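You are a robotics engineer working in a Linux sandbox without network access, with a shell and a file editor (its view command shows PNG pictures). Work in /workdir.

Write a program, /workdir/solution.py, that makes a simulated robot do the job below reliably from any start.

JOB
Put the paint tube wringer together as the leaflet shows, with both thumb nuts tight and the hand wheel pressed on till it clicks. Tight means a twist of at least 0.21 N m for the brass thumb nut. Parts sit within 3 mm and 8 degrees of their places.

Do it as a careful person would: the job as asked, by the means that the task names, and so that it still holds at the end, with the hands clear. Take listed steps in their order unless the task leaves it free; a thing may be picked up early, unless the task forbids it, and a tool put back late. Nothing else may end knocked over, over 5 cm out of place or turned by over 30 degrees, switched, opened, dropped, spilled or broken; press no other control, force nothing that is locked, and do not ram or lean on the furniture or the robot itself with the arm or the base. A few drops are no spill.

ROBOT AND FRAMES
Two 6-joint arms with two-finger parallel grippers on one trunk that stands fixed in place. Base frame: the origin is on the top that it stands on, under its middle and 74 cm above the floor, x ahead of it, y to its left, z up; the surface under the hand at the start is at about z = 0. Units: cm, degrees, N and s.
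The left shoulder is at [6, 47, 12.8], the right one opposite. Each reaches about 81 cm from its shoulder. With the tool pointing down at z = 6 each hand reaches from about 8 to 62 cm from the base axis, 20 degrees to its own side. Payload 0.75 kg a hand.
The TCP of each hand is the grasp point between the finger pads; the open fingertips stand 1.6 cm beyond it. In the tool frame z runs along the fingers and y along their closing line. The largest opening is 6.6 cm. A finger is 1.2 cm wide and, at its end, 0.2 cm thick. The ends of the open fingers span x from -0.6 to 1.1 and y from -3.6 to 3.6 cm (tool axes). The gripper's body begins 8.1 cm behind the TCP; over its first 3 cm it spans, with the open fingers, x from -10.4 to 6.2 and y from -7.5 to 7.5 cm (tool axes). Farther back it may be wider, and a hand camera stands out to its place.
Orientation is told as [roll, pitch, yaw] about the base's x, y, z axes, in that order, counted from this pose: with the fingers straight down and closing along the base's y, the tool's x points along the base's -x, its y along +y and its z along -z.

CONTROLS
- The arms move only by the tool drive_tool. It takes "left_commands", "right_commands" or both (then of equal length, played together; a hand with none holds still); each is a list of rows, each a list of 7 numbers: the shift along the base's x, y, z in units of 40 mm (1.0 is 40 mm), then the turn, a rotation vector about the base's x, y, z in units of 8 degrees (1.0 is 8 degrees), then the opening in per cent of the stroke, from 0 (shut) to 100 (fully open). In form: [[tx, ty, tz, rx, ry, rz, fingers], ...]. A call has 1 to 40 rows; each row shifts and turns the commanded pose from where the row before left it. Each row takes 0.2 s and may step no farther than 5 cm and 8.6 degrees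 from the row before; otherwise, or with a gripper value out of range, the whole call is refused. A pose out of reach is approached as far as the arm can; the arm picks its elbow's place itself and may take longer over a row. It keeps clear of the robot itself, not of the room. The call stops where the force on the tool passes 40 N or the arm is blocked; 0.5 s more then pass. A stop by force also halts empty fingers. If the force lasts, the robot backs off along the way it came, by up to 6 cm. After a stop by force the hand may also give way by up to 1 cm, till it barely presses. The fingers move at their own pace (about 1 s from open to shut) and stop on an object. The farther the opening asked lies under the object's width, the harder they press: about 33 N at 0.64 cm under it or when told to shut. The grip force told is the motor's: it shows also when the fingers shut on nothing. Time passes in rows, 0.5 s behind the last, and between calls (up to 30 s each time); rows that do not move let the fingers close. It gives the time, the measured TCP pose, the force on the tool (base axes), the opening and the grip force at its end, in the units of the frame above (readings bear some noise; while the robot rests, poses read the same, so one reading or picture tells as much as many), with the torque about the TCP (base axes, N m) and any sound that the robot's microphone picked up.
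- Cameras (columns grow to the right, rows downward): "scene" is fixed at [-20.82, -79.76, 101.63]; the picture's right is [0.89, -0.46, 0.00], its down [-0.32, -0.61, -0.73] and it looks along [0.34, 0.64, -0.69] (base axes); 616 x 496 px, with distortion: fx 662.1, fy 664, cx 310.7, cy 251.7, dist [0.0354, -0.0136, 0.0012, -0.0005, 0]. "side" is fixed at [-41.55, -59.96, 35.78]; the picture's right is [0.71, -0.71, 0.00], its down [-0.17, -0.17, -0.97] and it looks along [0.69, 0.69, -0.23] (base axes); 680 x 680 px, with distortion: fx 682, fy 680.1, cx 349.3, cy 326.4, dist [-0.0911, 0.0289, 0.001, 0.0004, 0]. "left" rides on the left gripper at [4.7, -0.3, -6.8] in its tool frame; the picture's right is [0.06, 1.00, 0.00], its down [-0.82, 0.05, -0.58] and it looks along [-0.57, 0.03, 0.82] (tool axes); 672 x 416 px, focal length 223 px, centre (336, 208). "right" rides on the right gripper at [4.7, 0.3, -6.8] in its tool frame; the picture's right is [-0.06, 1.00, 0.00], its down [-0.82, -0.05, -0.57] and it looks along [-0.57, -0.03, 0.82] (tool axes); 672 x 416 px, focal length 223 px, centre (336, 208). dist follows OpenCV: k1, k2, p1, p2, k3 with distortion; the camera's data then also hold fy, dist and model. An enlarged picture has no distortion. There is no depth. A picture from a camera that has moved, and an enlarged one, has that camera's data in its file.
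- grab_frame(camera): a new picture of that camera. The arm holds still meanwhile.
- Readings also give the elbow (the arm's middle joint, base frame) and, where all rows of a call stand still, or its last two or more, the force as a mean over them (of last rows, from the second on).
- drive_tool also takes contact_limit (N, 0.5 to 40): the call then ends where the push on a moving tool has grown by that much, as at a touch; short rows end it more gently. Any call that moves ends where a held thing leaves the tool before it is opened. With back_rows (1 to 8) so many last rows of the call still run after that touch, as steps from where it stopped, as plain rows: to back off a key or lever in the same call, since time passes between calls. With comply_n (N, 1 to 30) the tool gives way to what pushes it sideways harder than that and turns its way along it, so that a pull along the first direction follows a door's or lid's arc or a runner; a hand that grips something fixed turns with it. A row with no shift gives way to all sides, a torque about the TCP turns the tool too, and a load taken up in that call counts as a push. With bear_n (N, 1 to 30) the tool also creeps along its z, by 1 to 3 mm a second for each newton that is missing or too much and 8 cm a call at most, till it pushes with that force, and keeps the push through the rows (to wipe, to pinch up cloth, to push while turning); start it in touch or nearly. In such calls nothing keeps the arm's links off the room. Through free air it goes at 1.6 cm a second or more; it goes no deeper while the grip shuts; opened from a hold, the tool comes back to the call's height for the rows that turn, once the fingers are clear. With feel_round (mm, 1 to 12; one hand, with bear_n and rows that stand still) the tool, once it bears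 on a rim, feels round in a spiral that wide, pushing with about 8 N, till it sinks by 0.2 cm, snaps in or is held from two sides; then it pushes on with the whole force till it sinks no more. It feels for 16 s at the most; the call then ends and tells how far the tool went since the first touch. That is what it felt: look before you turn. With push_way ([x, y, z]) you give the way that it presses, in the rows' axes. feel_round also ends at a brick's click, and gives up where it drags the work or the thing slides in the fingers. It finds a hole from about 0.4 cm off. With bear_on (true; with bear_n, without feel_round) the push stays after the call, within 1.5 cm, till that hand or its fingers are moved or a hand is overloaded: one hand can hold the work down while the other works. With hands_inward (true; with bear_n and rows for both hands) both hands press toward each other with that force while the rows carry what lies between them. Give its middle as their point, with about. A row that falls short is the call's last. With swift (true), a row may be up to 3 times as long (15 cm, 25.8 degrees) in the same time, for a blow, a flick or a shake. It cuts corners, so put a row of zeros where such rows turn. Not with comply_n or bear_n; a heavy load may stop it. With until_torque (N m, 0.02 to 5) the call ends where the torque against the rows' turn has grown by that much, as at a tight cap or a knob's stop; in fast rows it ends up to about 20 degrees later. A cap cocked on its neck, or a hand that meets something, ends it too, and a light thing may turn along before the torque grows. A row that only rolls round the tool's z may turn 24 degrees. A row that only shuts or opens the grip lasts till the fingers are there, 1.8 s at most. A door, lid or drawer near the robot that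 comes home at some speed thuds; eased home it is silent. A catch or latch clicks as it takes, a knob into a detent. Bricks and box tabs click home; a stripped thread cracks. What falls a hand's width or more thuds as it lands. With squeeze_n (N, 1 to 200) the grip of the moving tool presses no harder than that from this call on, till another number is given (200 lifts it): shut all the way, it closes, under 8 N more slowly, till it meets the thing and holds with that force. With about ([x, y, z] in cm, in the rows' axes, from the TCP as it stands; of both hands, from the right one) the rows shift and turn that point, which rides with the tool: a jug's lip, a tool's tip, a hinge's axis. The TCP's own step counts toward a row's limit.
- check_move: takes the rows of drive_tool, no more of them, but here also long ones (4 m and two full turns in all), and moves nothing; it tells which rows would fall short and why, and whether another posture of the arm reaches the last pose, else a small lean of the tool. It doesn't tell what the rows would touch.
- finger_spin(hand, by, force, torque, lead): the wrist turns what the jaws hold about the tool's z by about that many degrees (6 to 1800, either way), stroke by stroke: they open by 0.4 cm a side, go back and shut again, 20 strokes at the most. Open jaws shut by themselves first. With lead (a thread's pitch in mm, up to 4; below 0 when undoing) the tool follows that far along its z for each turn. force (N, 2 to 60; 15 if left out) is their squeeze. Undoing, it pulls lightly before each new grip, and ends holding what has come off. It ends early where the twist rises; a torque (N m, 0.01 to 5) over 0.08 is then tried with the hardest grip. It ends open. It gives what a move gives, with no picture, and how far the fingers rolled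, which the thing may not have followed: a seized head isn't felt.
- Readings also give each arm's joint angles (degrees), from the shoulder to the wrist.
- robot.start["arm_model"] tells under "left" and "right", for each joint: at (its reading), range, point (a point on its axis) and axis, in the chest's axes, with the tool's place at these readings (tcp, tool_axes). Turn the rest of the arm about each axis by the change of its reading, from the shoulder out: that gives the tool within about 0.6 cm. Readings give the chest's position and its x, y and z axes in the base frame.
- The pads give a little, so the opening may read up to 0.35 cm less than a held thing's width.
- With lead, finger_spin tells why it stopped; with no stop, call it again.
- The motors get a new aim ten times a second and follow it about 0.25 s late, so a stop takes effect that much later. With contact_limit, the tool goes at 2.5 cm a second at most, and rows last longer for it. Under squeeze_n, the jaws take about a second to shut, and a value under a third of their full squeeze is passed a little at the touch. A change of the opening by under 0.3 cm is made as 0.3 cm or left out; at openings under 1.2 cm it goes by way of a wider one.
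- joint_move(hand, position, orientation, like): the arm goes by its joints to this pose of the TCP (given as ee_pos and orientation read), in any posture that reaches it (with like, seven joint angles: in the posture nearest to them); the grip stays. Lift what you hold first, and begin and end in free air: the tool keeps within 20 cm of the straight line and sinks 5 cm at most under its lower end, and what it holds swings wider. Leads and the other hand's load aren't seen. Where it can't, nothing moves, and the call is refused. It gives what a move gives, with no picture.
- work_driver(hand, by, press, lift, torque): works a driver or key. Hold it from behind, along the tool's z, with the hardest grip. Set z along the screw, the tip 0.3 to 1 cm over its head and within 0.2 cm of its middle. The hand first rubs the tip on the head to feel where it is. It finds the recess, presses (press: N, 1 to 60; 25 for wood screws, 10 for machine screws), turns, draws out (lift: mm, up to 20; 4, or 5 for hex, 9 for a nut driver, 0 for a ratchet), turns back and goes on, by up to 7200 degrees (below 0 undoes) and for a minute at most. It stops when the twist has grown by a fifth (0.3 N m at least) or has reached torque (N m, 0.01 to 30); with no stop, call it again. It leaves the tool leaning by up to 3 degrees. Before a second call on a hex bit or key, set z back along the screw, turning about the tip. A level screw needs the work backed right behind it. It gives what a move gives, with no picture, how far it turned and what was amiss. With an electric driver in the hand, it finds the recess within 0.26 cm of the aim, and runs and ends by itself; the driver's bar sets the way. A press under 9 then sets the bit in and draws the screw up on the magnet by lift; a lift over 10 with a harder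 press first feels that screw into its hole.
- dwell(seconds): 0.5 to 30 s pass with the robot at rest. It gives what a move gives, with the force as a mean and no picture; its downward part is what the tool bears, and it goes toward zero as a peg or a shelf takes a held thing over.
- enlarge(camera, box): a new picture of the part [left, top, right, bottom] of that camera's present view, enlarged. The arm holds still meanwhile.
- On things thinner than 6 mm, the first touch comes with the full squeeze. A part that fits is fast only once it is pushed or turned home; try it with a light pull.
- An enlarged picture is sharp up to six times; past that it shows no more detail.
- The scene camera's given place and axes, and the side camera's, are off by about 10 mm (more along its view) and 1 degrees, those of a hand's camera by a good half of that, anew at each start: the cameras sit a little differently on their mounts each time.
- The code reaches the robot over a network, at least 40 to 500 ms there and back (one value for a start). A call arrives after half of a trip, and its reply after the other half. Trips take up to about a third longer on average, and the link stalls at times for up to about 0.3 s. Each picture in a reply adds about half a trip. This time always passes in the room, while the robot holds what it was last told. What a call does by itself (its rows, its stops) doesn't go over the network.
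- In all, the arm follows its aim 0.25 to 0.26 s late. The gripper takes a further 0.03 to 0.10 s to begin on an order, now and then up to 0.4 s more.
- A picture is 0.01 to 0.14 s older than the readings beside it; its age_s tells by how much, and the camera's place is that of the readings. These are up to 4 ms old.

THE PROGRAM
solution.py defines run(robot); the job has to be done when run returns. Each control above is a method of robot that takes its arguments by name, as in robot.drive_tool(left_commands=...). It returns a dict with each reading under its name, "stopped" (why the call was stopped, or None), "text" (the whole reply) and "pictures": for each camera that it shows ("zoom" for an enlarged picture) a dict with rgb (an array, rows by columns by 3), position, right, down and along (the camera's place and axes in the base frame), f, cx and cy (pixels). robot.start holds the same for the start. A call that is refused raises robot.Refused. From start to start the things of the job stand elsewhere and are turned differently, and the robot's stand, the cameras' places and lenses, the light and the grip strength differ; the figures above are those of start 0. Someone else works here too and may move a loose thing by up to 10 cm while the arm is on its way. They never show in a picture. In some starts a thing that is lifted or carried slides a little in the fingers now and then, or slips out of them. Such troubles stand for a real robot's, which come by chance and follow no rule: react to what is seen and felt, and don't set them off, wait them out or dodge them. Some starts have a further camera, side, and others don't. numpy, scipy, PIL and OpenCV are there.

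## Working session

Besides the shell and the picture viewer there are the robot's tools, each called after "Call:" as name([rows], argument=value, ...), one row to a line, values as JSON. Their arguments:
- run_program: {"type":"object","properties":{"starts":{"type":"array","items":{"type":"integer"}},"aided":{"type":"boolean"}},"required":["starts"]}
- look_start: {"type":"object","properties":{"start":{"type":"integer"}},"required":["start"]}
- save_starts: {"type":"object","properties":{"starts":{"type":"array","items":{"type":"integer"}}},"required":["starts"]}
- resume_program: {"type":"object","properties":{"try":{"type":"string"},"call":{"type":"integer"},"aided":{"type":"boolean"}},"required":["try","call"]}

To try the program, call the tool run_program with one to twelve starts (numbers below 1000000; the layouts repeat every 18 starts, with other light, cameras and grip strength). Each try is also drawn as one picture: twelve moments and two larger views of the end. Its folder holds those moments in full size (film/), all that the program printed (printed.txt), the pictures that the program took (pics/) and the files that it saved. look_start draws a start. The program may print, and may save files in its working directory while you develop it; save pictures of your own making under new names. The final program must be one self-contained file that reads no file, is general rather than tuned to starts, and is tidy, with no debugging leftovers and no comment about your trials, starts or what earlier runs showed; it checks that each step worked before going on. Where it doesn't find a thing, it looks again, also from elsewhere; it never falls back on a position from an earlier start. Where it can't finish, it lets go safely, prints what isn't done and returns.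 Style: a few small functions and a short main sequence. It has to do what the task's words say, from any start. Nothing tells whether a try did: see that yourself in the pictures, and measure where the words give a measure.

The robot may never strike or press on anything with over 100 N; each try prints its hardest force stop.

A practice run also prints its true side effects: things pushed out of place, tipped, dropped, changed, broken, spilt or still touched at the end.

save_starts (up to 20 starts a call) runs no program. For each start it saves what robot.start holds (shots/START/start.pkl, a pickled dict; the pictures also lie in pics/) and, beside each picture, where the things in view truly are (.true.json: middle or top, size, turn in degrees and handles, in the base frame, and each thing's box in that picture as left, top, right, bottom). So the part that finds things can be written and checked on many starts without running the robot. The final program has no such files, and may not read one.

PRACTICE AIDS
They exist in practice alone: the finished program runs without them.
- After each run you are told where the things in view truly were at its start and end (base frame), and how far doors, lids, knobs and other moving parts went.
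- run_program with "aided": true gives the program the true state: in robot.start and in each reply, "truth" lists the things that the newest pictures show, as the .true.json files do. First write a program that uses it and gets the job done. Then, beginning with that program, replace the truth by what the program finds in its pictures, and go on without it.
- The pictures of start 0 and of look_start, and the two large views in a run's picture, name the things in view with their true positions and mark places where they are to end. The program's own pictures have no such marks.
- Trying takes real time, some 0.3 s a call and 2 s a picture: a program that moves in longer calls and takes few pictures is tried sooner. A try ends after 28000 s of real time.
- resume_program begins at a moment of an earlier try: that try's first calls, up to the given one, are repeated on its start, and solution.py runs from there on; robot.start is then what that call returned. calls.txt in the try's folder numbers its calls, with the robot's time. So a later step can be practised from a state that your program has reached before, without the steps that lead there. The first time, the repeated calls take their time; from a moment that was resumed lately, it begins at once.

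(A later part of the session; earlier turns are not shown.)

```bash
cd /workdir && cat src/c_shapes.py src/d_kin.py
```

```text
# ---------------------------------------------------------------- the wringer's shapes (cm)

BOARD_TOP, BASE_TOP, SLOT_FLOOR, POST_TOP, STUD_TOP = 0.6, 2.0, 5.2, 10.5, 12.3
SLOT_X, POST_Y, STUD_X, DOWEL_X = 1.95, 4.5, 1.5, -3.45


def frame_shape(*more):
    """Its origin lies on the table, under the middle of its base."""
    rounding = [(0.38 * (1 - np.cos(a)), BASE_TOP - 0.38 * (1 - np.sin(a))) for a in np.radians(np.arange(0, 91, 22.5))] + [(0, BOARD_TOP)]
    bodies = [np.vstack([box((i - 6.42, 6.42 - i), (i - 7.51, 7.51 - i), (z - 1e-4,)) for i, z in rounding])]
    for s in (1, -1):
        y = s * POST_Y
        bodies.append(box((SLOT_X - 0.645, SLOT_X + 0.645), (y - 0.495, y + 0.495), (BASE_TOP, SLOT_FLOOR)))
        for e in (1, -1):
            bodies.append(np.vstack([box(SLOT_X + e * np.array([0.645, 2.19]), (y - 0.495, y + 0.495), (BASE_TOP, POST_TOP - 0.23)),
                                     box(SLOT_X + e * np.array([0.83, 2.19]), (y - 0.41, y + 0.41), (POST_TOP,))]))
        bodies.append(lathe([(POST_TOP, 0.29), (STUD_TOP - 0.13, 0.29), (STUD_TOP - 0.01, 0.2)], (SLOT_X - s * STUD_X, y), 24))
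        bodies.append(lathe([(BASE_TOP, 0.39), (3.07, 0.39), (3.38, 0.28)], (DOWEL_X, s * 1.6), 24))
    shape = Shape([*bodies, *more], 0.15)
    shape.keep(shape.points[:, 2] > BASE_TOP - 0.39)
    return shape


@functools.cache
def fingers_shape(width):
    """Both fingers at this opening, in the tool's axes. Only their ends have edges that are worth comparing."""
    def section(s, x, y, z):
        return box(x, s * (width / 2 + np.array(y)), (z,))
    ends = [np.vstack([section(s, (-0.145, 0.855), (0, 0.144), 1.6), section(s, (-1.8, 1.76), (0.46, 2.21), -3)]) for s in (1, -1)]
    roots = [np.vstack([section(s, (-1.5, 1.7), (0.35, 1.9), -2), section(s, (-2.6, 3), (0.2, 4), -6.5)]) for s in (1, -1)]
    shape = Shape(ends, 0.1, plain=roots)
    shape.keep(shape.points[:, 2] > -1.6)
    return shape


def block_shape():
    """The flanges run along x."""
    body = np.vstack([box((-0.6, 0.6), (-0.565, 0.565), (-0.6, 0.6)), box((-0.5, 0.5), (-0.565, 0.565), (-0.7, 0.7))])
    flange = np.vstack([box((-1.05, 1.05), (0.565,), (-0.35, 0.35)), box((-1.05, 1.05), (0.645, 0.875), (-0.43, 0.43))])
    return Shape([body, flange, -flange], 0.05)


def nut_shape():
    bodies = [lathe([(-0.7, 0.99), (-0.3, 0.99)]), lathe([(-0.3, 1.32), (-0.2, 1.385), (0.6, 1.385), (0.7, 1.33)])]
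    return Shape(bodies, 0.06, holes=[((0, 0, 0.7 * s), 0.32, s) for s in (1, -1)])


def wheel_shape():
    bodies, a = [lathe([(-1.5, 1.0), (0.2, 1.0)])], np.radians(np.r_[-15:16:5, 165:196:5])
    for b in a + np.arange(6)[:, None] * np.pi / 6:
        r = 2.32 + 0.074 * np.cos(12 * a)
        bodies.append(np.vstack([np.c_[(r - i) * np.cos(b), (r - i) * np.sin(b), 0 * b + z] for z, i in ((0.1, 0.19), (0.3, 0), (1.3, 0), (1.5, 0.19))]))
    return Shape(bodies, 0.08)


def roller_shape(stub):
    """It lies along y, the stub toward -y."""
    bodies = [lathe([(-3.3, 1.08), (-3.21, 1.24), (3.21, 1.24), (3.3, 1.08)]), lathe([(-3.9, 0.78), (3.9, 0.78)]), lathe([(-5.6, 0.6), (5.6, 0.6)])]
    bodies += stub * [lathe([(5.6, 0.39), (7.15, 0.39), (7.28, 0.3)])]
    return Shape([b @ turn(X, 90).T for b in bodies], 0.1)


def plate_shape():
    return Shape([box((-2.3, 2.3), (-5.7, 5.7), (-0.4, 0.4))], 0.1, holes=[((-s * STUD_X, s * POST_Y, 0.4 * u), 0.375, u) for s in (1, -1) for u in (1, -1)])


def bed_shape():
    return Shape([box((-1.7, 1.7), (-2.8, 2.8), (-2.4, 2.4))], 0.1)


def leaflet_shape():
    """The printed face of the easel; its origin lies on the table, under the ridge."""
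    return Shape([np.vstack([box((-9.65, -9.5), (-21, 21), (0,)), box((0, 0.15), (-21, 21), (26.5,))])], 0.5)


FRAME, LEAFLET = frame_shape(), leaflet_shape()
BRIDGED_FRAME = frame_shape(plate_shape().corners + [SLOT_X, 0, POST_TOP + 0.4])


# ---------------------------------------------------------------- the parts

FINGERTIP, WIDEST = 1.6, 6.6
Grip = collections.namedtuple('Grip', 'pose width cost final')


def grips(across, width, depths, leans, final=(), middle=0 * Z):
    """Tool poses in a part's axes. The fingers close across one axis, lean about it, and reach some depth past the middle.
    With the final leans, the best first, the part can be fitted."""
    found = []
    for y, lean, depth in itertools.product((across, -across), leans, depths):
        z = turn(across, lean) @ -Z
        cost = depths.index(depth) + (abs(lean - final[0]) / 15 if lean in final else 0)
        found.append(Grip(pose(middle + (depth - FINGERTIP) * z, np.c_[np.cross(y, z), y, z]), width, cost, lean in final))
    return found


def spins(axis, count):
    return [turn(axis, 360 * k / count) for k in range(count)]


@dataclasses.dataclass(eq=False)
class Kind:
    shape: Shape
    twins: list  # turns that leave it looking the same
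    rests: list  # how it can lie on a flat top, the right way up first
    leans: list  # how else it may be found lying
    grips: list
    keys: list  # its points that first meet the frame
    entry: float  # how far short of its place they meet it
    play: float  # how closely they have to be lined up
    axis: np.ndarray = None  # set if its turn about this axis doesn't matter
    loose: float = 0.0  # how far short of its place it stays till it is screwed or pressed home
    cradle: float = 0.0  # how far its cradles hold it off the board
    plain: float = 0.0  # how much better a picture has to agree with it, as any corner looks somewhat like it

    def height(self, R):
        return -(self.shape.corners @ R[2]).min()

    def headings(self, lies):
        """The given ways of lying at all headings that look different."""
        found = []
        for R in [H @ L for L in lies for H in spins(Z, 48 if self.shape.radius > 4 else 24)]:
            if not found or np.einsum('fij,tij->ft', found, R @ np.array(self.twins)).max() < 2.999:
                found.append(R)
        return found

    def align(self, R, to):
        """Orientation R, turned as little as will make the part look as it does at orientation to."""
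        to = max((to @ S for S in self.twins), key=lambda W: (W * R).sum())
        return to if self.axis is None else onto(R @ self.axis, to @ self.axis) @ R


UPRIGHT, ROUND, HALF = np.eye(3), range(-165, 181, 15), range(-75, 91, 15)
FLIPS = [UPRIGHT, turn(Z, 180), turn(X, 180), turn(Y, 180)]
ROLLER = dict(rests=[UPRIGHT], leans=[], grips=grips(X, 2.48, [0.6], range(-30, 31, 10), (0, -10, 10)),
              keys=[(0, -POST_Y, -0.6), (0, POST_Y, -0.6)], play=0.1, axis=Y, cradle=0.55)
BRASS_ROLLER = Kind(roller_shape(True), [UPRIGHT], entry=5.3, **ROLLER)
STEEL_ROLLER = Kind(roller_shape(False), spins(Z, 2), entry=2.7, **ROLLER)
BLOCK = dict(shape=block_shape(), twins=FLIPS, rests=[UPRIGHT, turn(X, 90), turn(Y, 90)], leans=[turn(X, 28), turn(Y, 28)],
             grips=grips(Y, 1.75, [0.4, 0.15], HALF, (0, -15, 15, -30, 30)) + grips(X, 2.1, [0.4, 0.15], HALF),
             keys=[(-1, 0, -0.7), (1, 0, -0.7)], play=0.1)
SPACER_BLOCK, PRESSURE_BLOCK = Kind(entry=4.1, **BLOCK), Kind(entry=1.5, **BLOCK)
PLATE = Kind(plate_shape(), spins(Z, 2), [UPRIGHT, turn(Y, 90), turn(Y, 180)], [],
             grips(X, 4.6, [0.4, 0.1], range(-30, 31, 10), (0, -10, 10)) + grips(X, 4.6, [0.1], [180]),
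             keys=[(-STUD_X, POST_Y, -0.4), (STUD_X, -POST_Y, -0.4)], entry=1.8, play=0.05, cradle=0.8, plain=0.08)
NUT = Kind(nut_shape(), spins(Z, 24), [UPRIGHT, turn(X, 90), turn(X, 180)], [turn(X, 20), turn(X, 52)],
           grips(X, 2.77, [0.55, 0.3], ROUND, (0,), 0.2 * Z), keys=[(0, 0, -0.7)], entry=1.0, play=0.035, axis=Z, loose=0.45)
BED = Kind(bed_shape(), spins(Z, 2), [UPRIGHT, turn(X, 90), turn(Y, 90)], [],
           grips(Y, 5.6, [0], range(-30, 31, 15), (-15,), 0.9 * Z) + grips(X, 3.4, [0], range(-30, 31, 15), (), 0.9 * Z),
           keys=[(0, -1.6, -2.4), (0, 1.6, -2.4)], entry=1.4, play=0.05, plain=0.17)
WHEEL = Kind(wheel_shape(), spins(Z, 12), [UPRIGHT, turn(X, 90) @ turn(Z, 15), turn(X, 180)], [turn(X, 53), turn(X, 53) @ turn(Z, 15)],
             [g._replace(pose=pose(R=turn(Z, 15)) @ g.pose) for g in grips(X, 4.7, [0.5], ROUND, (-45,), 0.8 * Z)],
             keys=[(0, 0, -1.5)], entry=1.6, play=0.04, axis=Z, loose=0.45)


@dataclasses.dataclass(eq=False)
class Part:
    name: str
    kind: Kind
    place: np.ndarray  # where it belongs, in the frame's axes
    tint: tuple = ((0.9, 0.85), (1.22, 9))  # the least and the most of red over green, and of green over blue
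    hand: str = 'left'  # which hand fits it
    pose: np.ndarray = None  # where it was last seen lying
    fitted: bool = False  # it has been seen in its place
    fast: bool = False  # it has been drawn tight, or has clicked

    @property
    def done(self):
        return self.fitted and (self.fast or not self.kind.loose)

    def looks_right(self, view, T):
        """Whether most of the part would be in view at T, and its colour shows there."""
        points = apply(T, 0.7 * self.kind.shape.points[::5])
        seen = view.shows(points)
        if seen.mean() < 0.55:
            return False
        colour = sample(view.tone, view.project(points[seen])[None])[0].mean(0)
        return (colour[:2] / colour[1:] > self.tint[0]).all() and (colour[:2] / colour[1:] < self.tint[1]).all()


def leaflet_steps():
    """The parts in the leaflet's order."""
    def in_slot(height, y=0.0):
        return pose([SLOT_X, y, SLOT_FLOOR + height])
    sides = (-POST_Y, POST_Y)
    return [Part('brass roller', BRASS_ROLLER, in_slot(0.6), ((0.9, 1.11), (1.22, 9))),
            *[Part('white spacer block', SPACER_BLOCK, in_slot(1.9, y)) for y in sides],
            Part('steel roller', STEEL_ROLLER, in_slot(3.2), ((0.9, 0.85), (1.22, 1.11))),
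            *[Part('red pressure block', PRESSURE_BLOCK, in_slot(4.5, y), ((1.22, 0.85), (9, 9))) for y in sides],
            Part('bridge plate', PLATE, pose([SLOT_X, 0, POST_TOP + 0.4])),
            *[Part('thumb nut', NUT, pose([SLOT_X - np.sign(y) * STUD_X, y, POST_TOP + 1.5])) for y in sides],
            Part('tube bed', BED, pose([DOWEL_X, 0, BASE_TOP + 2.4])),
            Part('hand wheel', WHEEL, in_slot(0.6, -7.2) @ pose(R=turn(X, 90) @ turn(Z, -15)), hand='right')]


# ---------------------------------------------------------------- the arms

UPPER_ARM, FOREARM, WRIST, REACH = 30.594, 30.0, 20.0, 59.6
FLANGE = np.array([[0, 0, 1.0], [0, 1, 0], [-1, 0, 0]])
LOWEST, HIGHEST = np.radians([[-170, -160, -5, -120, 12, -168], [170, -12, 160, 120, 121, 168]])
LAG = np.radians([0.19, 1.12, 0.55, 0.21, 0.31, 0.2])  # how far friction holds each joint back from its aim
STIFFNESS, IDLE_TORQUE = np.degrees([1.7, 1.7, 1.7, 0.55, 0.55, 0.17]), np.array([0, -0.7, -0.25, 0, 0, 0])  # N m a radian, N m
FOCAL, PICTURE, CRUISE = 223, np.array([672, 416]), 19.0


class Mishap(Exception):
    """A step didn't work; the part has to be looked for and taken again."""


def about(axis, angle):
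    R, c, s = np.eye(3), np.cos(angle), np.sin(angle)
    i, j = (axis + 1) % 3, (axis + 2) % 3
    R[i, i], R[i, j], R[j, i], R[j, j] = c, -s, s, c
    return R


def downward(yaw=0.0, pitch=0.0, roll=0.0):
    return turn(Z, yaw) @ turn(Y, pitch) @ turn(X, roll) @ np.diag([-1.0, 1, -1])


def backed(T, distance):
    return T @ pose(-distance * Z)


def above(T):
    return pose(Z * max(0, CRUISE - T[2, 3])) @ T


def forward(shoulder, q):
    A = about(2, q[0]) @ about(1, q[1])
    B = A @ about(1, q[2])
    C = B @ about(0, q[3]) @ about(1, q[4]) @ about(0, q[5])
    return pose(shoulder + UPPER_ARM * A[:, 0] + FOREARM * B[:, 0] + WRIST * C[:, 0], C @ FLANGE)


def joints(shoulder, T):
    w = backed(T, WRIST)[:3, 3] - shoulder
    d = np.linalg.norm(w)
    lift = np.arcsin(w[2] / d) + np.arccos(np.clip((UPPER_ARM ** 2 + d * d - FOREARM ** 2) / (2 * UPPER_ARM * d), -1, 1))
    bend = np.arccos(np.clip((d * d - UPPER_ARM ** 2 - FOREARM ** 2) / (2 * UPPER_ARM * FOREARM), -1, 1))
    swing = np.arctan2(w[1], w[0])
    M = (about(2, swing) @ about(1, bend - lift)).T @ T[:3, :3] @ FLANGE.T
    return np.array([swing, -lift, bend, np.arctan2(M[1, 0], -M[2, 0]), np.arccos(np.clip(M[0, 0], -1, 1)), np.arctan2(M[0, 1], M[0, 2])])


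class Hand:
    """One arm with its gripper and camera. q is the joints as read, q + offsets as they truly are, q + slack as last ordered."""

    def __init__(self, robot, name, side):
        self.robot, self.name, self.side, self.shoulder = robot, name, side, np.array([6, 47 * side, 12.8])
        self.offsets, self.slack, self.opening = np.zeros(6), np.zeros(6), WIDEST
        self.part = self.held = self.grip = None  # what it holds, that part's pose in the tool's axes, and the grip as planned
        self.read(robot.start)
        self.order = self.tool[:3, :3]  # the tool's turn as last ordered
        camera = robot.start['pictures'][name]
        axes = Rotation.from_matrix(np.c_[camera['right'], camera['down'], camera['along']]).as_matrix()
        self.mount = inv(self.tool) @ pose(camera['position'], axes)

    def read(self, reply):
        roll, pitch, yaw = reply[self.name + '_orientation']
        self.q = joints(self.shoulder, pose(reply[self.name + '_ee_pos'], downward(yaw, pitch, roll)))
        self.width, self.reply = reply[self.name + '_width'], reply

    def call(self, control, **arguments):
        try:
            self.read(getattr(self.robot, control)(**arguments))
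        except self.robot.Refused as refusal:
            raise Mishap(f'the robot refused a move ({refusal})')

    def at(self, q):
        return forward(self.shoulder, q + self.offsets)

    @property
    def tool(self):
        return self.at(self.q)

    @property
    def load(self):
        return self.tool @ self.held

    def solve(self, T):
        """The joint readings for pose T, or for the nearest pose at that height if T is too far."""
        w = backed(T, WRIST)[:3, 3] - self.shoulder
        short = min(0, np.sqrt(max(REACH ** 2 - w[2] ** 2, 1)) / np.hypot(*w[:2]) - 1)
        return joints(self.shoulder, pose(short * w * [1, 1, 0]) @ T) - self.offsets

    def reaches(self, T):
        q = self.solve(T)
        return np.linalg.norm(backed(T, WRIST)[:3, 3] - self.shoulder) < REACH - 0.8 and (q > LOWEST + 0.1).all() and (q < HIGHEST - 0.1).all()

    def play(self, rows, **options):
        for row in rows:
            self.order = Rotation.from_rotvec(8 * row[3:], degrees=True).as_matrix() @ self.order
        for i in range(0, len(rows), 40):
            commands = [[*map(float, row), min(100.0, 100 * self.opening / WIDEST)] for row in rows[i:i + 40]]
            self.call('drive_tool', **{self.name + '_commands': commands}, **options)
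            if self.reply['stopped']:
                break

    def sense(self):
        """Tells from the motors' torques how far the joints' aims lie beyond them."""
        force, torque = np.array(self.reply[self.name + '_contact_force']), np.array(self.reply[self.name + '_ft_torque'])
        here, *moved = [backed(forward(self.shoulder, self.q + 1e-5 * e), WRIST) for e in np.eye(7, 6, -1)]
        work = np.array([force @ (T - here)[:3, 3] / 100 + torque @ rotvec(T[:3, :3] @ here[:3, :3].T) for T in moved])
        self.slack = (-work / 1e-5 - IDLE_TORQUE) / STIFFNESS

    def anchor(self):
        """Orders the present pose anew, so that the ordered turn is known exactly."""
        place = dict(position=self.reply[self.name + '_ee_pos'], orientation=self.reply[self.name + '_orientation'])
        self.call('joint_move', hand=self.name, **place)
        self.order = downward(*place['orientation'][::-1])

    def roll(self, to, **options):
        """Rolls the wrist alone to this angle. Gives the torque against it."""
        angle = to - np.degrees(self.q[5])
        n = int(abs(angle) / 23.5) + 1
        self.play([np.r_[0, 0, 0, self.order[:, 2] * angle / n / 8]] * n, **options)
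        return -np.sign(angle) * self.tool[:3, 2] @ self.reply[self.name + '_ft_torque']

    def drive(self, aims, **options):
        """Orders the joints through these aims, a row or more for each."""
        rows, last = [], self.q + self.slack
        for aim in aims:
            A, B = forward(self.shoulder, last), forward(self.shoulder, aim)
            step = np.r_[(B[:3, 3] - A[:3, 3]) / 4, np.degrees(rotvec(B[:3, :3] @ A[:3, :3].T)) / 8].round(7)
            n = int(max(np.linalg.norm(step[:3]) / 1.2, np.linalg.norm(step[3:]) / 1.05)) + 1
            rows, last = rows + [step / n] * n, aim
        self.play(rows, **options)
        self.slack = 0 * LAG if self.reply['stopped'] else last - self.q
        if self.part and self.width < self.grip.width / 2:
            self.part = None
            raise Mishap('it left the fingers')

    def move(self, *poses, pace=3.5):
        """Goes straight from pose to pose through free air, each joint's aim ahead by its lag."""
        aims, last, slack = [], self.q, self.slack.clip(-LAG, LAG)
        for T in poses:
            start, goal = last, self.solve(T)
            a, b = self.at(start)[:3, 3], self.at(goal)[:3, 3]
            n = int(max(np.linalg.norm(b - a) / pace, abs(goal - start)[3:].max() / np.radians(7))) + 1
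            for t in np.r_[1:n, n - 0.5, n - 0.15, n] / n:
                q = self.solve(pose(a + t * (b - a), self.at(start + t * (goal - start))[:3, :3]))
                slack, last = (slack + 4 * (q - last)).clip(-LAG, LAG), q
                aims.append(q + slack)
        self.drive(aims)
        if self.reply['stopped']:
            raise Mishap('the arm was stopped: ' + str(self.reply['stopped']))
        self.slack = np.where(abs(slack) < LAG, self.slack.clip(-LAG, LAG), slack)

    def travel(self, T):
        """Goes to T; unless it is close by, up and over everything."""
        step = twist(inv(self.tool) @ T)
        near = np.linalg.norm(step[:3]) < 3 and np.linalg.norm(step[3:]) < 0.3
        self.move(*([] if near else [above(self.tool), above(T)]), T)

    def bear(self, way, distance, force, **options):
        """Creeps straight along way, about so far, or till it presses with that force."""
        lead = (4 * (self.solve(pose(0.5 * way) @ self.tool) - self.q)).clip(-LAG, LAG) if distance else self.slack
        self.drive([self.q + lead] * int(np.clip(distance / 0.22, 2, 40)), bear_n=force, push_way=[*map(float, way)], **options)
        self.slack = 0 * LAG if self.reply['stopped'] else lead

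    def set_fingers(self, opening, squeeze=200):
        self.opening = opening
        self.play([np.zeros(6)], squeeze_n=squeeze)

    def let_go(self, opening):
        self.part = None
        self.set_fingers(opening)
        self.sense()

    def rates(self, points):
        """How points in the tool's axes move with each joint."""
        return np.array([apply(self.at(self.q + 1e-5 * e), points) - apply(self.tool, points) for e in np.eye(6)]) / 1e-5

    def nudge(self, points, goals, way, play):
        """Lines points in the tool's axes up with their goals, seen along way. Friction holds the arm while its light joints are tapped."""
        def miss():
            return ((goals - apply(self.tool, points)) @ flat).ravel()
        flat, light = np.eye(3) - np.outer(way, way), np.array([1, 0, 0, 0, 1, 1])
        boost, before, rest = np.zeros(6), np.zeros(6), self.q
        for n in range(10):
            if np.linalg.norm(miss().reshape(-1, 3), axis=1).max() < play + 0.008 * n:
                break
            J, start = (self.rates(points) @ flat).reshape(6, -1).T * light, np.where(light, self.q, rest)
            step = np.linalg.solve(J.T @ J + 0.3 * np.eye(6), J.T @ miss())
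            step *= abs(step) * np.linalg.norm(J, axis=0) / len(points) ** 0.5 > 0.45 * play
            boost *= step * before > 0
            tap = start + step + np.sign(step) * LAG * (0.9 + boost)
            self.drive([tap, tap, start + step / 2])
            boost, before = np.where((self.q - start) * np.sign(step) < 0.3 * abs(step), boost + 0.3, boost / 2), step
            self.slack += 0.5 * light * (self.q - start - step)  # a joint that strays shows where its aim truly lies

    def look(self, point, radius, cover=()):
        """A picture round a point, wide enough for a ball of that radius."""
        camera = self.tool @ self.mount
        c = apply(inv(camera), point)
        half = PICTURE / 2 * np.clip(FOCAL * radius * np.linalg.norm(c) / c[2] ** 2 / (PICTURE[1] / 2), 1 / 6, 1)
        middle = np.clip(PICTURE / 2 + FOCAL * c[:2] / max(c[2], 1), half, PICTURE - half)
        reply = self.robot.enlarge(camera=self.name, box=[round(v) for v in (*(middle - half), *(middle + half))])
        return View(reply['pictures']['zoom'], camera, [(fingers_shape(round(self.width, 1)), self.tool), *cover])
```

```bash
cd /workdir && cat src/e_cal.py src/f_see.py
```

```text
# ---------------------------------------------------------------- the bench

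@functools.cache
def hand_points(opening):
    """Points over the hand's skin in the tool's axes, and how much room each should have."""
    def skin(x, y, z, step):
        return box(*[np.linspace(a, b, int((b - a) / step) + 2) for a, b in (x, y, z)])
    depth = np.array([0, 0.4, 0.9, 1.6, 2.4, 3.4, 4.6, 6, 7.5])
    sections = [box(np.array([-1, 0, 1]) * min(0.6 + 0.32 * d, 2.6), s * (opening / 2 + np.array([0.08 * d, 0.2 + 0.44 * d])), (FINGERTIP - d,))
                for d in depth for s in (1, -1)]
    body = np.vstack([skin((-2.6, 2.6), (-7.5, 7.5), (-10.3, -7.6), 1.5), skin((3, 6.2), (-1, 1), (-8.6, -6.7), 1.5),
                      skin((-11, -4), (-2.6, 2.6), (-13.7, -9.6), 2), skin((-3.5, 3.5), (-3.5, 3.5), (-23, -11), 4)])
    return np.vstack(sections + [body]), np.r_[np.repeat(0.25 + 0.12 * depth, 12), np.full(len(body), 2.0)]


class Bench:
    """The robot's hands and what is known of the things before them."""

    def __init__(self, robot):
        self.hands = {'left': Hand(robot, 'left', 1), 'right': Hand(robot, 'right', -1)}
        self.parts, self.frame, self.leaflet = leaflet_steps(), None, None

    def known(self, but=None):
        return [(p, self.frame @ p.place if p.fitted else p.pose) for p in self.parts if p is not but and (p.fitted or p.pose is not None)]

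    def cover(self, but=None):
        return [(p.kind.shape, T) for p, T in self.known(but)] + [(FRAME, self.frame), (LEAFLET, self.leaflet)]

    def floor(self, point):
        """The height of the flat top under a point."""
        x, y, _ = apply(inv(self.frame), point)
        return BASE_TOP if abs(x) < 6.4 and abs(y) < 7.5 else BOARD_TOP if abs(x - 4) < 12 and abs(y) < 31 else 0.0

    def lying(self, kind, point, R):
        return pose([point[0], point[1], self.floor(point) + kind.height(R)], R)

    def obstacles(self, but=None):
        """Boxes, as the poses of their middles and half their sizes. The table and the board come first."""
        F = self.frame
        boxes = [(pose(-5 * Z), (200, 200, 5)), (F @ pose([4, 0, 0]), (12, 31, BOARD_TOP)),
                 (F, (6.5, 7.5, BASE_TOP)), (F @ pose([DOWEL_X, 0, 0]), (0.4, 2, 3.4)), (F @ pose([10, -24, 0]), (0.6, 0.6, 2.6)),
                 *[(F @ pose([SLOT_X, y, 0]), (2.2, 0.6, STUD_TOP)) for y in (-POST_Y, POST_Y)],
                 (self.leaflet @ pose([-4.6, 0, 13.2], turn(Y, 20)), (0.5, 21.5, 14.5)),
                 *[(pose(R=turn(Z, a)), (4.9, 2.9, 5.5)) for a in (0, 60, 120)], (pose([-1, 0, 0]), (4, 3.3, 40)),
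                 *[(pose(hand.shoulder), (8, 8, 13)) for hand in self.hands.values()],
                 *[(T, abs(p.kind.shape.corners).max(0)) for p, T in self.known(but)]]
        return np.array([inv(T) for T, _ in boxes]), np.array([half for _, half in boxes])


def distances(points, obstacles):
    """How far each point is from the nearest of the obstacles."""
    into, half = obstacles
    outside = abs(points @ into[:, :3, :3].transpose(0, 2, 1) + into[:, None, :3, 3]) - half[:, None]
    return (np.linalg.norm(outside.clip(0), axis=2) + outside.max(2).clip(max=0)).min(0)


# ---------------------------------------------------------------- getting to know the robot

def station(hand, y=32, x=26):
    return pose([x, y * hand.side, 31], downward(-90 * hand.side))


def find_fingers(view, shape, tool):
    """The pose at which the dark fingers really show, given the pose at which they should."""
    image, best = np.log(view.smooth(1.4).mean(2)), (-9, tool)
    shifts = np.mgrid[-72:73:2, -72:73:2].reshape(2, -1).T
    for stretch in np.arange(-0.24, 0.24, 0.011):
        T = pose(stretch * (tool[:3, 3] - view.eye)) @ tool
        index = shown(view, shape, T)
        index = index[shape.facing(apply(inv(T), view.eye))[1][index] & (shape.points[index, 2] > 0.2)]
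        uv, across, _ = trace(view, shape, T, index)
        outward = view.project(apply(T, (shape.points + 0.01 * (shape.n1 + shape.n2))[index])) - uv
        across *= 3 * np.sign((outward * across).sum(1, keepdims=True))
        score = (sample(image, uv + across + shifts[:, None]) - sample(image, uv - across + shifts[:, None])).clip(-0.3, 0.3).mean(1)
        if score.max() > best[0]:
            depth = (T[:3, 3] - view.eye) @ view.camera[:3, 2] + 1
            best = score.max(), pose(view.camera[:3, :2] @ shifts[score.argmax()] * depth / view.f) @ T
    return fit(view, shape, best[1], leeway(1, 0.4), (10, 6, 4, 3), tool)


def learn_mount(hand):
    """Sees where the camera sits, by the fingers in its picture."""
    for y in (32, 24, 38):
        hand.travel(station(hand, y))
        view = hand.look(apply(hand.tool, Z), 4.2)
        view.cover = []
        agrees, T = find_fingers(view, fingers_shape(round(hand.width, 2)), hand.tool)
        if agrees > 0.7:
            hand.mount = inv(T) @ view.camera
            return
    raise Mishap(f'the {hand.name} camera does not show the fingers clearly')


def find_frame(bench):
    hand = bench.hands['left']
    for y in (32, 18, 4, 40):
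        hand.travel(station(hand, y))
        view = hand.look(apply(hand.tool, [-20, 0, 31]), 22)
        guesses = [pose([x, y - d, 0], R) for x in range(12, 45, 8) for d in range(4, 45, 8) for R in spins(Z, 36)]
        agrees, T = search(view, FRAME, guesses, leeway((5.5, 5.5, 1.5), (3, 3, 8)), keep=10)
        if agrees > 0.5:
            bench.frame = pose([*T[:2, 3], 0], onto(T[:3, 2], Z) @ T[:3, :3])
            return
    raise Mishap('the frame is not to be seen')


def learn_joints(bench, sightings):
    """Finds the joints' offsets and the frame's pose from (hand, its joints, its tool's pose in the frame's axes)."""
    def take(v):
        bench.frame = pose([v[0], v[1], 0], about(2, v[2]))
        bench.hands['left'].offsets, bench.hands['right'].offsets = v[3:9], v[9:]
        misses = [twist(inv(hand.at(q)) @ bench.frame @ T) / np.repeat([0.1, 0.004], 3) for hand, q, T in sightings]
        return np.concatenate([*misses, v[3:] / 0.03])
    take(least_squares(take, np.r_[bench.frame[:2, 3], rotvec(bench.frame[:3, :3])[2], np.zeros(12)], loss='soft_l1', f_scale=2).x)


def calibrate(bench):
    """Looks at the frame from several sides with each hand, and so learns how the joints' readings are off."""
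    for hand in bench.hands.values():
        learn_mount(hand)
    find_frame(bench)
    sightings = []
    for hand, yaws in zip(bench.hands.values(), [(-90, -10, 60, -150, -50, 25), (90, 20, 140, 55, 115)]):
        seen = len(sightings)
        for yaw in yaws:
            aside = turn(Z, yaw) @ [-3, 0, 0] if hand.side > 0 else [-4, -11, 0]
            hand.travel(pose(bench.frame[:3, 3] + aside + [0, 0, CRUISE], downward(yaw)))
            view = hand.look(apply(bench.frame, 3 * Z), 12)
            guesses = [bench.frame @ pose(z * Z, turn(Z, a)) for a in range(-8, 9, 4) for z in (-1.5, 0, 1.5)]
            agrees, T = search(view, FRAME, guesses, leeway((4, 4, 1.5), 4))
            if agrees > 0.62:
                sightings.append((hand, hand.q, inv(T) @ hand.tool))
                learn_joints(bench, sightings)
            if len(sightings) - seen == (4 if hand.side > 0 else 3):
                break
        if len(sightings) - seen < 2:
            raise Mishap(f'the {hand.name} camera does not show the frame clearly')
        hand.travel(station(hand))


def find_leaflet(bench):
    """Finds the leaflet's easel, to keep clear of it. Unseen, it is taken to stand right behind the board."""
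    hand = bench.hands['right']
    for y in (-6, -14):
        hand.travel(pose([22, y, 24], downward()))
        view = hand.look(apply(hand.tool, Z), 99)
        guesses = [bench.frame @ pose([x, d, 0], turn(Z, a)) for x in range(26, 39, 3) for d in range(-18, 13, 5) for a in range(-12, 13, 4)]
        agrees, bench.leaflet = search(view, LEAFLET, guesses, leeway((2.5, 3, 0.3), (0.5, 0.5, 3)))
        if agrees > 0.45:
            return
    bench.leaflet = bench.frame @ pose([27, -5, 0])


# ---------------------------------------------------------------- finding the parts

FLAT, LEANING = leeway((1, 1, 0.35), (1.5, 1.5, 10)), leeway((1, 1, 0.4), 14)


def widened(doubt, distance):
    return doubt + np.diag([distance ** 2, distance ** 2, 0, 0, 0, 0])


def ways_to_lie(bench, kind, points, lies):
    return [pose(lift * Z) @ bench.lying(kind, p, R) for R in kind.headings(lies) for p in points for lift in {0, kind.cradle}]


def could_lie(bench, view, part, T):
    """Whether what shows at T could be the part, and is not inside something else."""
    into, half = bench.obstacles(part)
    return distances(T[None, :3, 3], (into[2:], half[2:]))[0] > 0.3 and part.looks_right(view, T)


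def spots(bench, view, part, lies):
    """Places where a wide view seems to show the part, the likeliest first."""
    kind, bare = part.kind, copy.copy(view)
    bare.cover = []
    grid = box(range(1, 56, 7), range(-42, 43, 7), (1,))
    ranked, _ = rank(bare, kind.shape, ways_to_lie(bench, kind, grid[bare.shows(grid)], lies), widened(FLAT, 4))
    chosen, allowed = [], functools.partial(could_lie, bench, view, part)
    for _, T in ranked[:300]:
        if len(chosen) < 8 and all(np.linalg.norm(T[:3, 3] - C[:3, 3]) > 2 for C in chosen) and allowed(T):
            chosen.append(T)
    near = box((0, -0.5, 0.5), (0, -0.5, 0.5), (0,))
    fits = [search(view, kind.shape, [pose(shift) @ T for shift in near], FLAT, 3, allowed) for T in chosen]
    return [T[:3, 3] for agrees, T in sorted(fits, key=lambda r: -r[0]) if agrees > 0.35][:3]


def inspect(bench, hand, part, spot, reach=1.2, least=0.46):
    """Looks closely at a spot. If the part lies there, however it may be turned, its pose is noted."""
    kind, before = part.kind, [] if part.pose is None else [part.pose]
    view = hand.look(spot, kind.shape.radius + reach, bench.cover(part))
    allowed = functools.partial(could_lie, bench, view, part)
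    flat, leaning = [search(view, kind.shape, before + ways_to_lie(bench, kind, [spot], lies), widened(doubt, reach), allowed=allowed)
                     for lies, doubt in ((kind.rests, FLAT), (kind.leans + kind.rests[:1], LEANING))]
    agrees, T = leaning if leaning[0] > flat[0] + 0.03 else flat
    part.pose = T if agrees > least + kind.plain else None
    return part.pose is not None


def survey(bench, parts):
    """Looks over the table, from more and more places, till these parts are found."""
    left, right = bench.hands.values()
    first = [(left, 32, 26), (right, 14, 26), (right, 30, 30), (left, 14, 22)]
    again = [(hand, y, x) for y, x in ((22, 38), (20, 18), (6, 30), (36, 22)) for hand in (right, left)]
    for n, (hand, y, x) in enumerate(first + again):
        missing = sorted((part for part in parts if part.pose is None), key=lambda part: -part.kind.shape.radius)
        if not missing:
            return
        visit(bench, hand, station(hand, y, x))
        view = hand.look(apply(hand.tool, [-6, 0, 31]), 18)
        for part in missing:
            view.cover[1:] = bench.cover(part)
            lies = part.kind.rests[:1] + part.kind.leans[:1] if n < len(first) else part.kind.rests + part.kind.leans
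            any(inspect(bench, hand, part, spot, least=0.58 - 0.008 * n) for spot in spots(bench, view, part, lies))


def see_held(bench, hand):
    """Sees how the part sits in the fingers, and gives how far that is from where it was thought to be."""
    kind, tool, before = hand.part.kind, hand.tool, hand.held
    view = hand.look(apply(tool, before[:3, 3]), kind.shape.radius + 0.6, bench.cover())
    doubt = leeway((0.5, 0.15, 0.5), (2, 8, 2 if kind.axis is None else 6), tool[:3, :3])
    for sizes in ([0], [0, -1, 1], [0, -1, 1, -2, 2, -3, 3]):
        guesses = [tool @ pose(before[:3, 3] + [0, 0, 0.3 * z], turn(Y, 10 * a) @ before[:3, :3]) for z in sizes for a in sizes]
        agrees, T = search(view, kind.shape, guesses, doubt * (1 + max(sizes)))
        if agrees > 0.58:
            break
    if agrees < 0.4:
        raise Mishap('it does not show in the fingers')
    hand.held = inv(tool) @ T
    return np.linalg.norm(apply(hand.held, kind.keys) - apply(before, kind.keys), axis=1).max()


def see_frame(bench, hand):
    """Sees where the frame stands from this hand, with the plate on it or without."""
    cover = [(p.kind.shape, T) for p, T in bench.known() if not (p.fitted and p.kind is PLATE)]
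    cover += [(hand.part.kind.shape, hand.load)] if hand.part else []
    for radius, shifts, yaws, doubt in ((9 if hand.side > 0 else 13, [0], (0, -4, 4), leeway((0.8, 0.8, 0.3), (1, 1, 3))),
                                        (20, (0, -6, 6), range(-30, 31, 5), leeway((4, 4, 0.3), (1, 1, 4)))):
        view = hand.look(apply(bench.frame, [SLOT_X, 0, 6]), radius, cover)
        guesses = [bench.frame @ pose(shift, turn(Z, yaw)) for shift in box(shifts, shifts, [0]) for yaw in yaws]
        agrees, T = best(search(view, shape, guesses, doubt) for shape in (FRAME, BRIDGED_FRAME))
        if agrees > 0.48:
            bench.frame = T
            return
    raise Mishap('the frame does not show where it stood')
```

```bash
cd /workdir && cat src/g_pick.py
```

```text
# ---------------------------------------------------------------- picking up and setting down

GAP, STANDOFF = 0.5, 6.5  # room beside each finger, and how far back the hand looks before it takes something


def visit(bench, hand, T):
    """Takes a hand to T, once the other is out of the way."""
    for other in bench.hands.values():
        if other is not hand and other.tool[1, 3] * other.side < 26:
            other.travel(station(other))
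    hand.travel(T)


def strain(hand, T, opening, obstacles, fingers=True):
    """How awkward it is for the hand to stand at T; infinite where it can't."""
    tilt = between(T[:3, 2], -Z)
    if tilt > 52 or not hand.reaches(T):
        return np.inf
    points, wanted = hand_points(opening)
    room = (distances(apply(T, points), obstacles) / wanted)[(wanted > 1.5) | fingers].min()
    q = hand.solve(T)
    return np.inf if room < 0.3 else tilt / 30 + (q[5] / 2.5) ** 2 + (q[2] < 0.6) + 4 * max(0, 1 - room)


def fitting_strain(bench, hand, part, grip):
    if hand.name != part.hand or not grip.final:
        return np.inf
    T = bench.frame @ part.place @ grip.pose
    return strain(hand, T, grip.width + GAP, bench.obstacles(part), fingers=False) if hand.reaches(backed(T, -2)) else np.inf


def ways_to_take(bench, part, T):
    """Each way to take the part lying at T, the best first: (cost, whether it can be fitted so, hand, grip, the part's pose for it)."""
    obstacles, ways = bench.obstacles(part), []
    for hand, grip in itertools.product(bench.hands.values(), part.kind.grips):
        later = None
        for P in [T @ pose(R=S) for S in part.kind.twins]:
            now = strain(hand, P @ grip.pose, min(grip.width + 2 * GAP, WIDEST), obstacles)
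            if now < np.inf:
                later = later or fitting_strain(bench, hand, part, grip)
                ways.append((now + grip.cost + min(later, 20), later < np.inf, hand, grip, P))
    return sorted(ways, key=lambda way: way[0])


def free_spots(bench, part):
    """Flat places with room round them, the best for passing from hand to hand first."""
    into, half = bench.obstacles(part)
    grid, ring = box(range(8, 45, 2), range(-30, 25, 2), (0,)), lathe([(0, part.kind.shape.radius + 1)], sides=12)
    grid = np.array([p + Z * bench.floor(p) for p in grid if len({bench.floor(p + r) for r in ring}) == 1])
    room = distances(grid + Z, (into[2:], half[2:])) - part.kind.shape.radius
    far = np.max([np.linalg.norm(grid - hand.shoulder, axis=1) for hand in bench.hands.values()], axis=0)
    order = np.argsort(far.clip(55) - 1.5 * room.clip(max=5))
    return grid[order[room[order] > 1.5]]


def way_to_set_down(bench, hand, part, grip, rest):
    """A tool pose at which a part in this grip can be left lying as rest, and be taken from there to good purpose."""
    kind, obstacles = part.kind, bench.obstacles(part)
    down = rest @ grip.pose[:3, 2]
    spare = np.clip(between(down, -Z) - 36, 0, 24) * (kind.shape.radius < 3)  # a small part may be left leaning, to settle
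    if between(down, -Z) - spare > 52:
        return None
    leaning = turn(unit(np.cross(down, -Z) + 1e-12), spare) @ rest
    for spot in free_spots(bench, part)[:40:3]:
        options = [(strain(hand, bench.lying(kind, spot, H @ leaning) @ grip.pose, min(grip.width + 2 * GAP, WIDEST), obstacles), H) for H in spins(Z, 12)]
        for cost, H in sorted(options, key=lambda option: option[0])[:8]:
            if cost < np.inf:
                ways = ways_to_take(bench, part, bench.lying(kind, spot, H @ rest))
                if ways and ways[0][0] < (6 if rest is kind.rests[0] else 99):
                    return bench.lying(kind, spot, H @ leaning)
    return None


def plan(bench, part):
    """The hand and grip to take the part with, the part's pose for that grip, and where to set it down (None if it can be fitted)."""
    ways = ways_to_take(bench, part, part.pose)
    if ways and ways[0][1]:
        return *ways[0][2:], None
    for rest in part.kind.rests:
        tried = set()
        for _, _, hand, grip, P in ways:
            if (hand, id(grip)) not in tried and len(tried) < 6 and between(rest @ grip.pose[:3, 2], -Z) < 76:
                tried.add((hand, id(grip)))
                T = way_to_set_down(bench, hand, part, grip, rest)
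                if T is not None:
                    return hand, grip, P, T
    part.pose = None
    raise Mishap('no hand can take it as it lies')


def approach(bench, part):
    """Brings a hand over the part, looking for it again till it lies where the plan has it."""
    for _ in range(6):
        survey(bench, [part])
        if part.pose is None:
            raise Mishap('it is not to be seen')
        hand, grip, P, later = plan(bench, part)
        hand.opening = min(grip.width + 2 * GAP, WIDEST)
        visit(bench, hand, backed(P @ grip.pose, STANDOFF))
        spot = part.pose[:3, 3]
        if inspect(bench, hand, part, spot) or inspect(bench, hand, part, spot, 4):
            seen = pose(part.pose[:3, 3], part.kind.align(P[:3, :3], part.pose[:3, :3]))
            change = twist(inv(P) @ seen)
            if np.linalg.norm(change[:3]) < 1.5 and np.linalg.norm(change[3:]) < 0.15:
                return hand, grip, seen, later
    raise Mishap('it keeps lying elsewhere')


def grasp(bench, hand, part, grip, P):
    """Comes down over the part, which lies at pose P, and shuts the fingers on it."""
    kind, T = part.kind, P @ grip.pose
    clear = FINGERTIP - apply(inv(grip.pose), kind.shape.corners)[:, 2].min() + 0.5
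    hand.move(backed(T, clear), pace=2)
    view = hand.look(P[:3, 3], kind.shape.radius + 1, bench.cover(part))
    agrees, seen = search(view, kind.shape, [P], leeway((0.4, 0.4, 0.15), 1.5))
    if agrees < 0.4:
        raise Mishap('it has moved')
    T = pose(seen[:3, 3] - P[:3, 3]) @ T
    if np.linalg.norm((inv(T) @ hand.tool)[:2, 3]) > 0.2:
        hand.nudge([Z], apply(T, [Z]), T[:3, 2], 0.12)
    hand.move(T, pace=1.2)
    hand.set_fingers(0)
    hand.held, part.pose = inv(hand.tool) @ pose(seen[:3, 3], P[:3, :3]), None
    hand.held[1, 3] = inv(grip.pose)[1, 3]
    if not -0.5 < hand.width - grip.width < 0.4:
        part.pose = seen
        raise Mishap('the fingers did not close on it')
    hand.part, hand.grip = part, grip


def set_down(bench, hand, P):
    """Leaves the held part at pose P."""
    part = hand.part
    R = P[:3, :3] @ hand.grip.pose[:3, :3]
    hand.travel(pose(3 * Z) @ P @ hand.grip.pose)
    see_held(bench, hand)
    T = bench.lying(part.kind, P[:3, 3], R @ hand.held[:3, :3]) @ inv(hand.held)
    hand.move(pose(0.05 * Z) @ T, pace=1.2)
    part.pose = hand.tool @ hand.held
    hand.let_go(min(hand.width + 2 * GAP, WIDEST))
    hand.move(backed(hand.tool, STANDOFF), pace=2)
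    inspect(bench, hand, part, part.pose[:3, 3])


def fetch(bench, part):
    """Gets the part into the hand that fits it, in a grip that suits its place."""
    for _ in range(5):
        hand, grip, P, later = approach(bench, part)
        grasp(bench, hand, part, grip, P)
        hand.move(pose(4 * Z) @ hand.tool, pace=2)
        see_held(bench, hand)
        if later is None:
            return
        set_down(bench, hand, later)
    raise Mishap('it could not be brought into a fitting grip')
```

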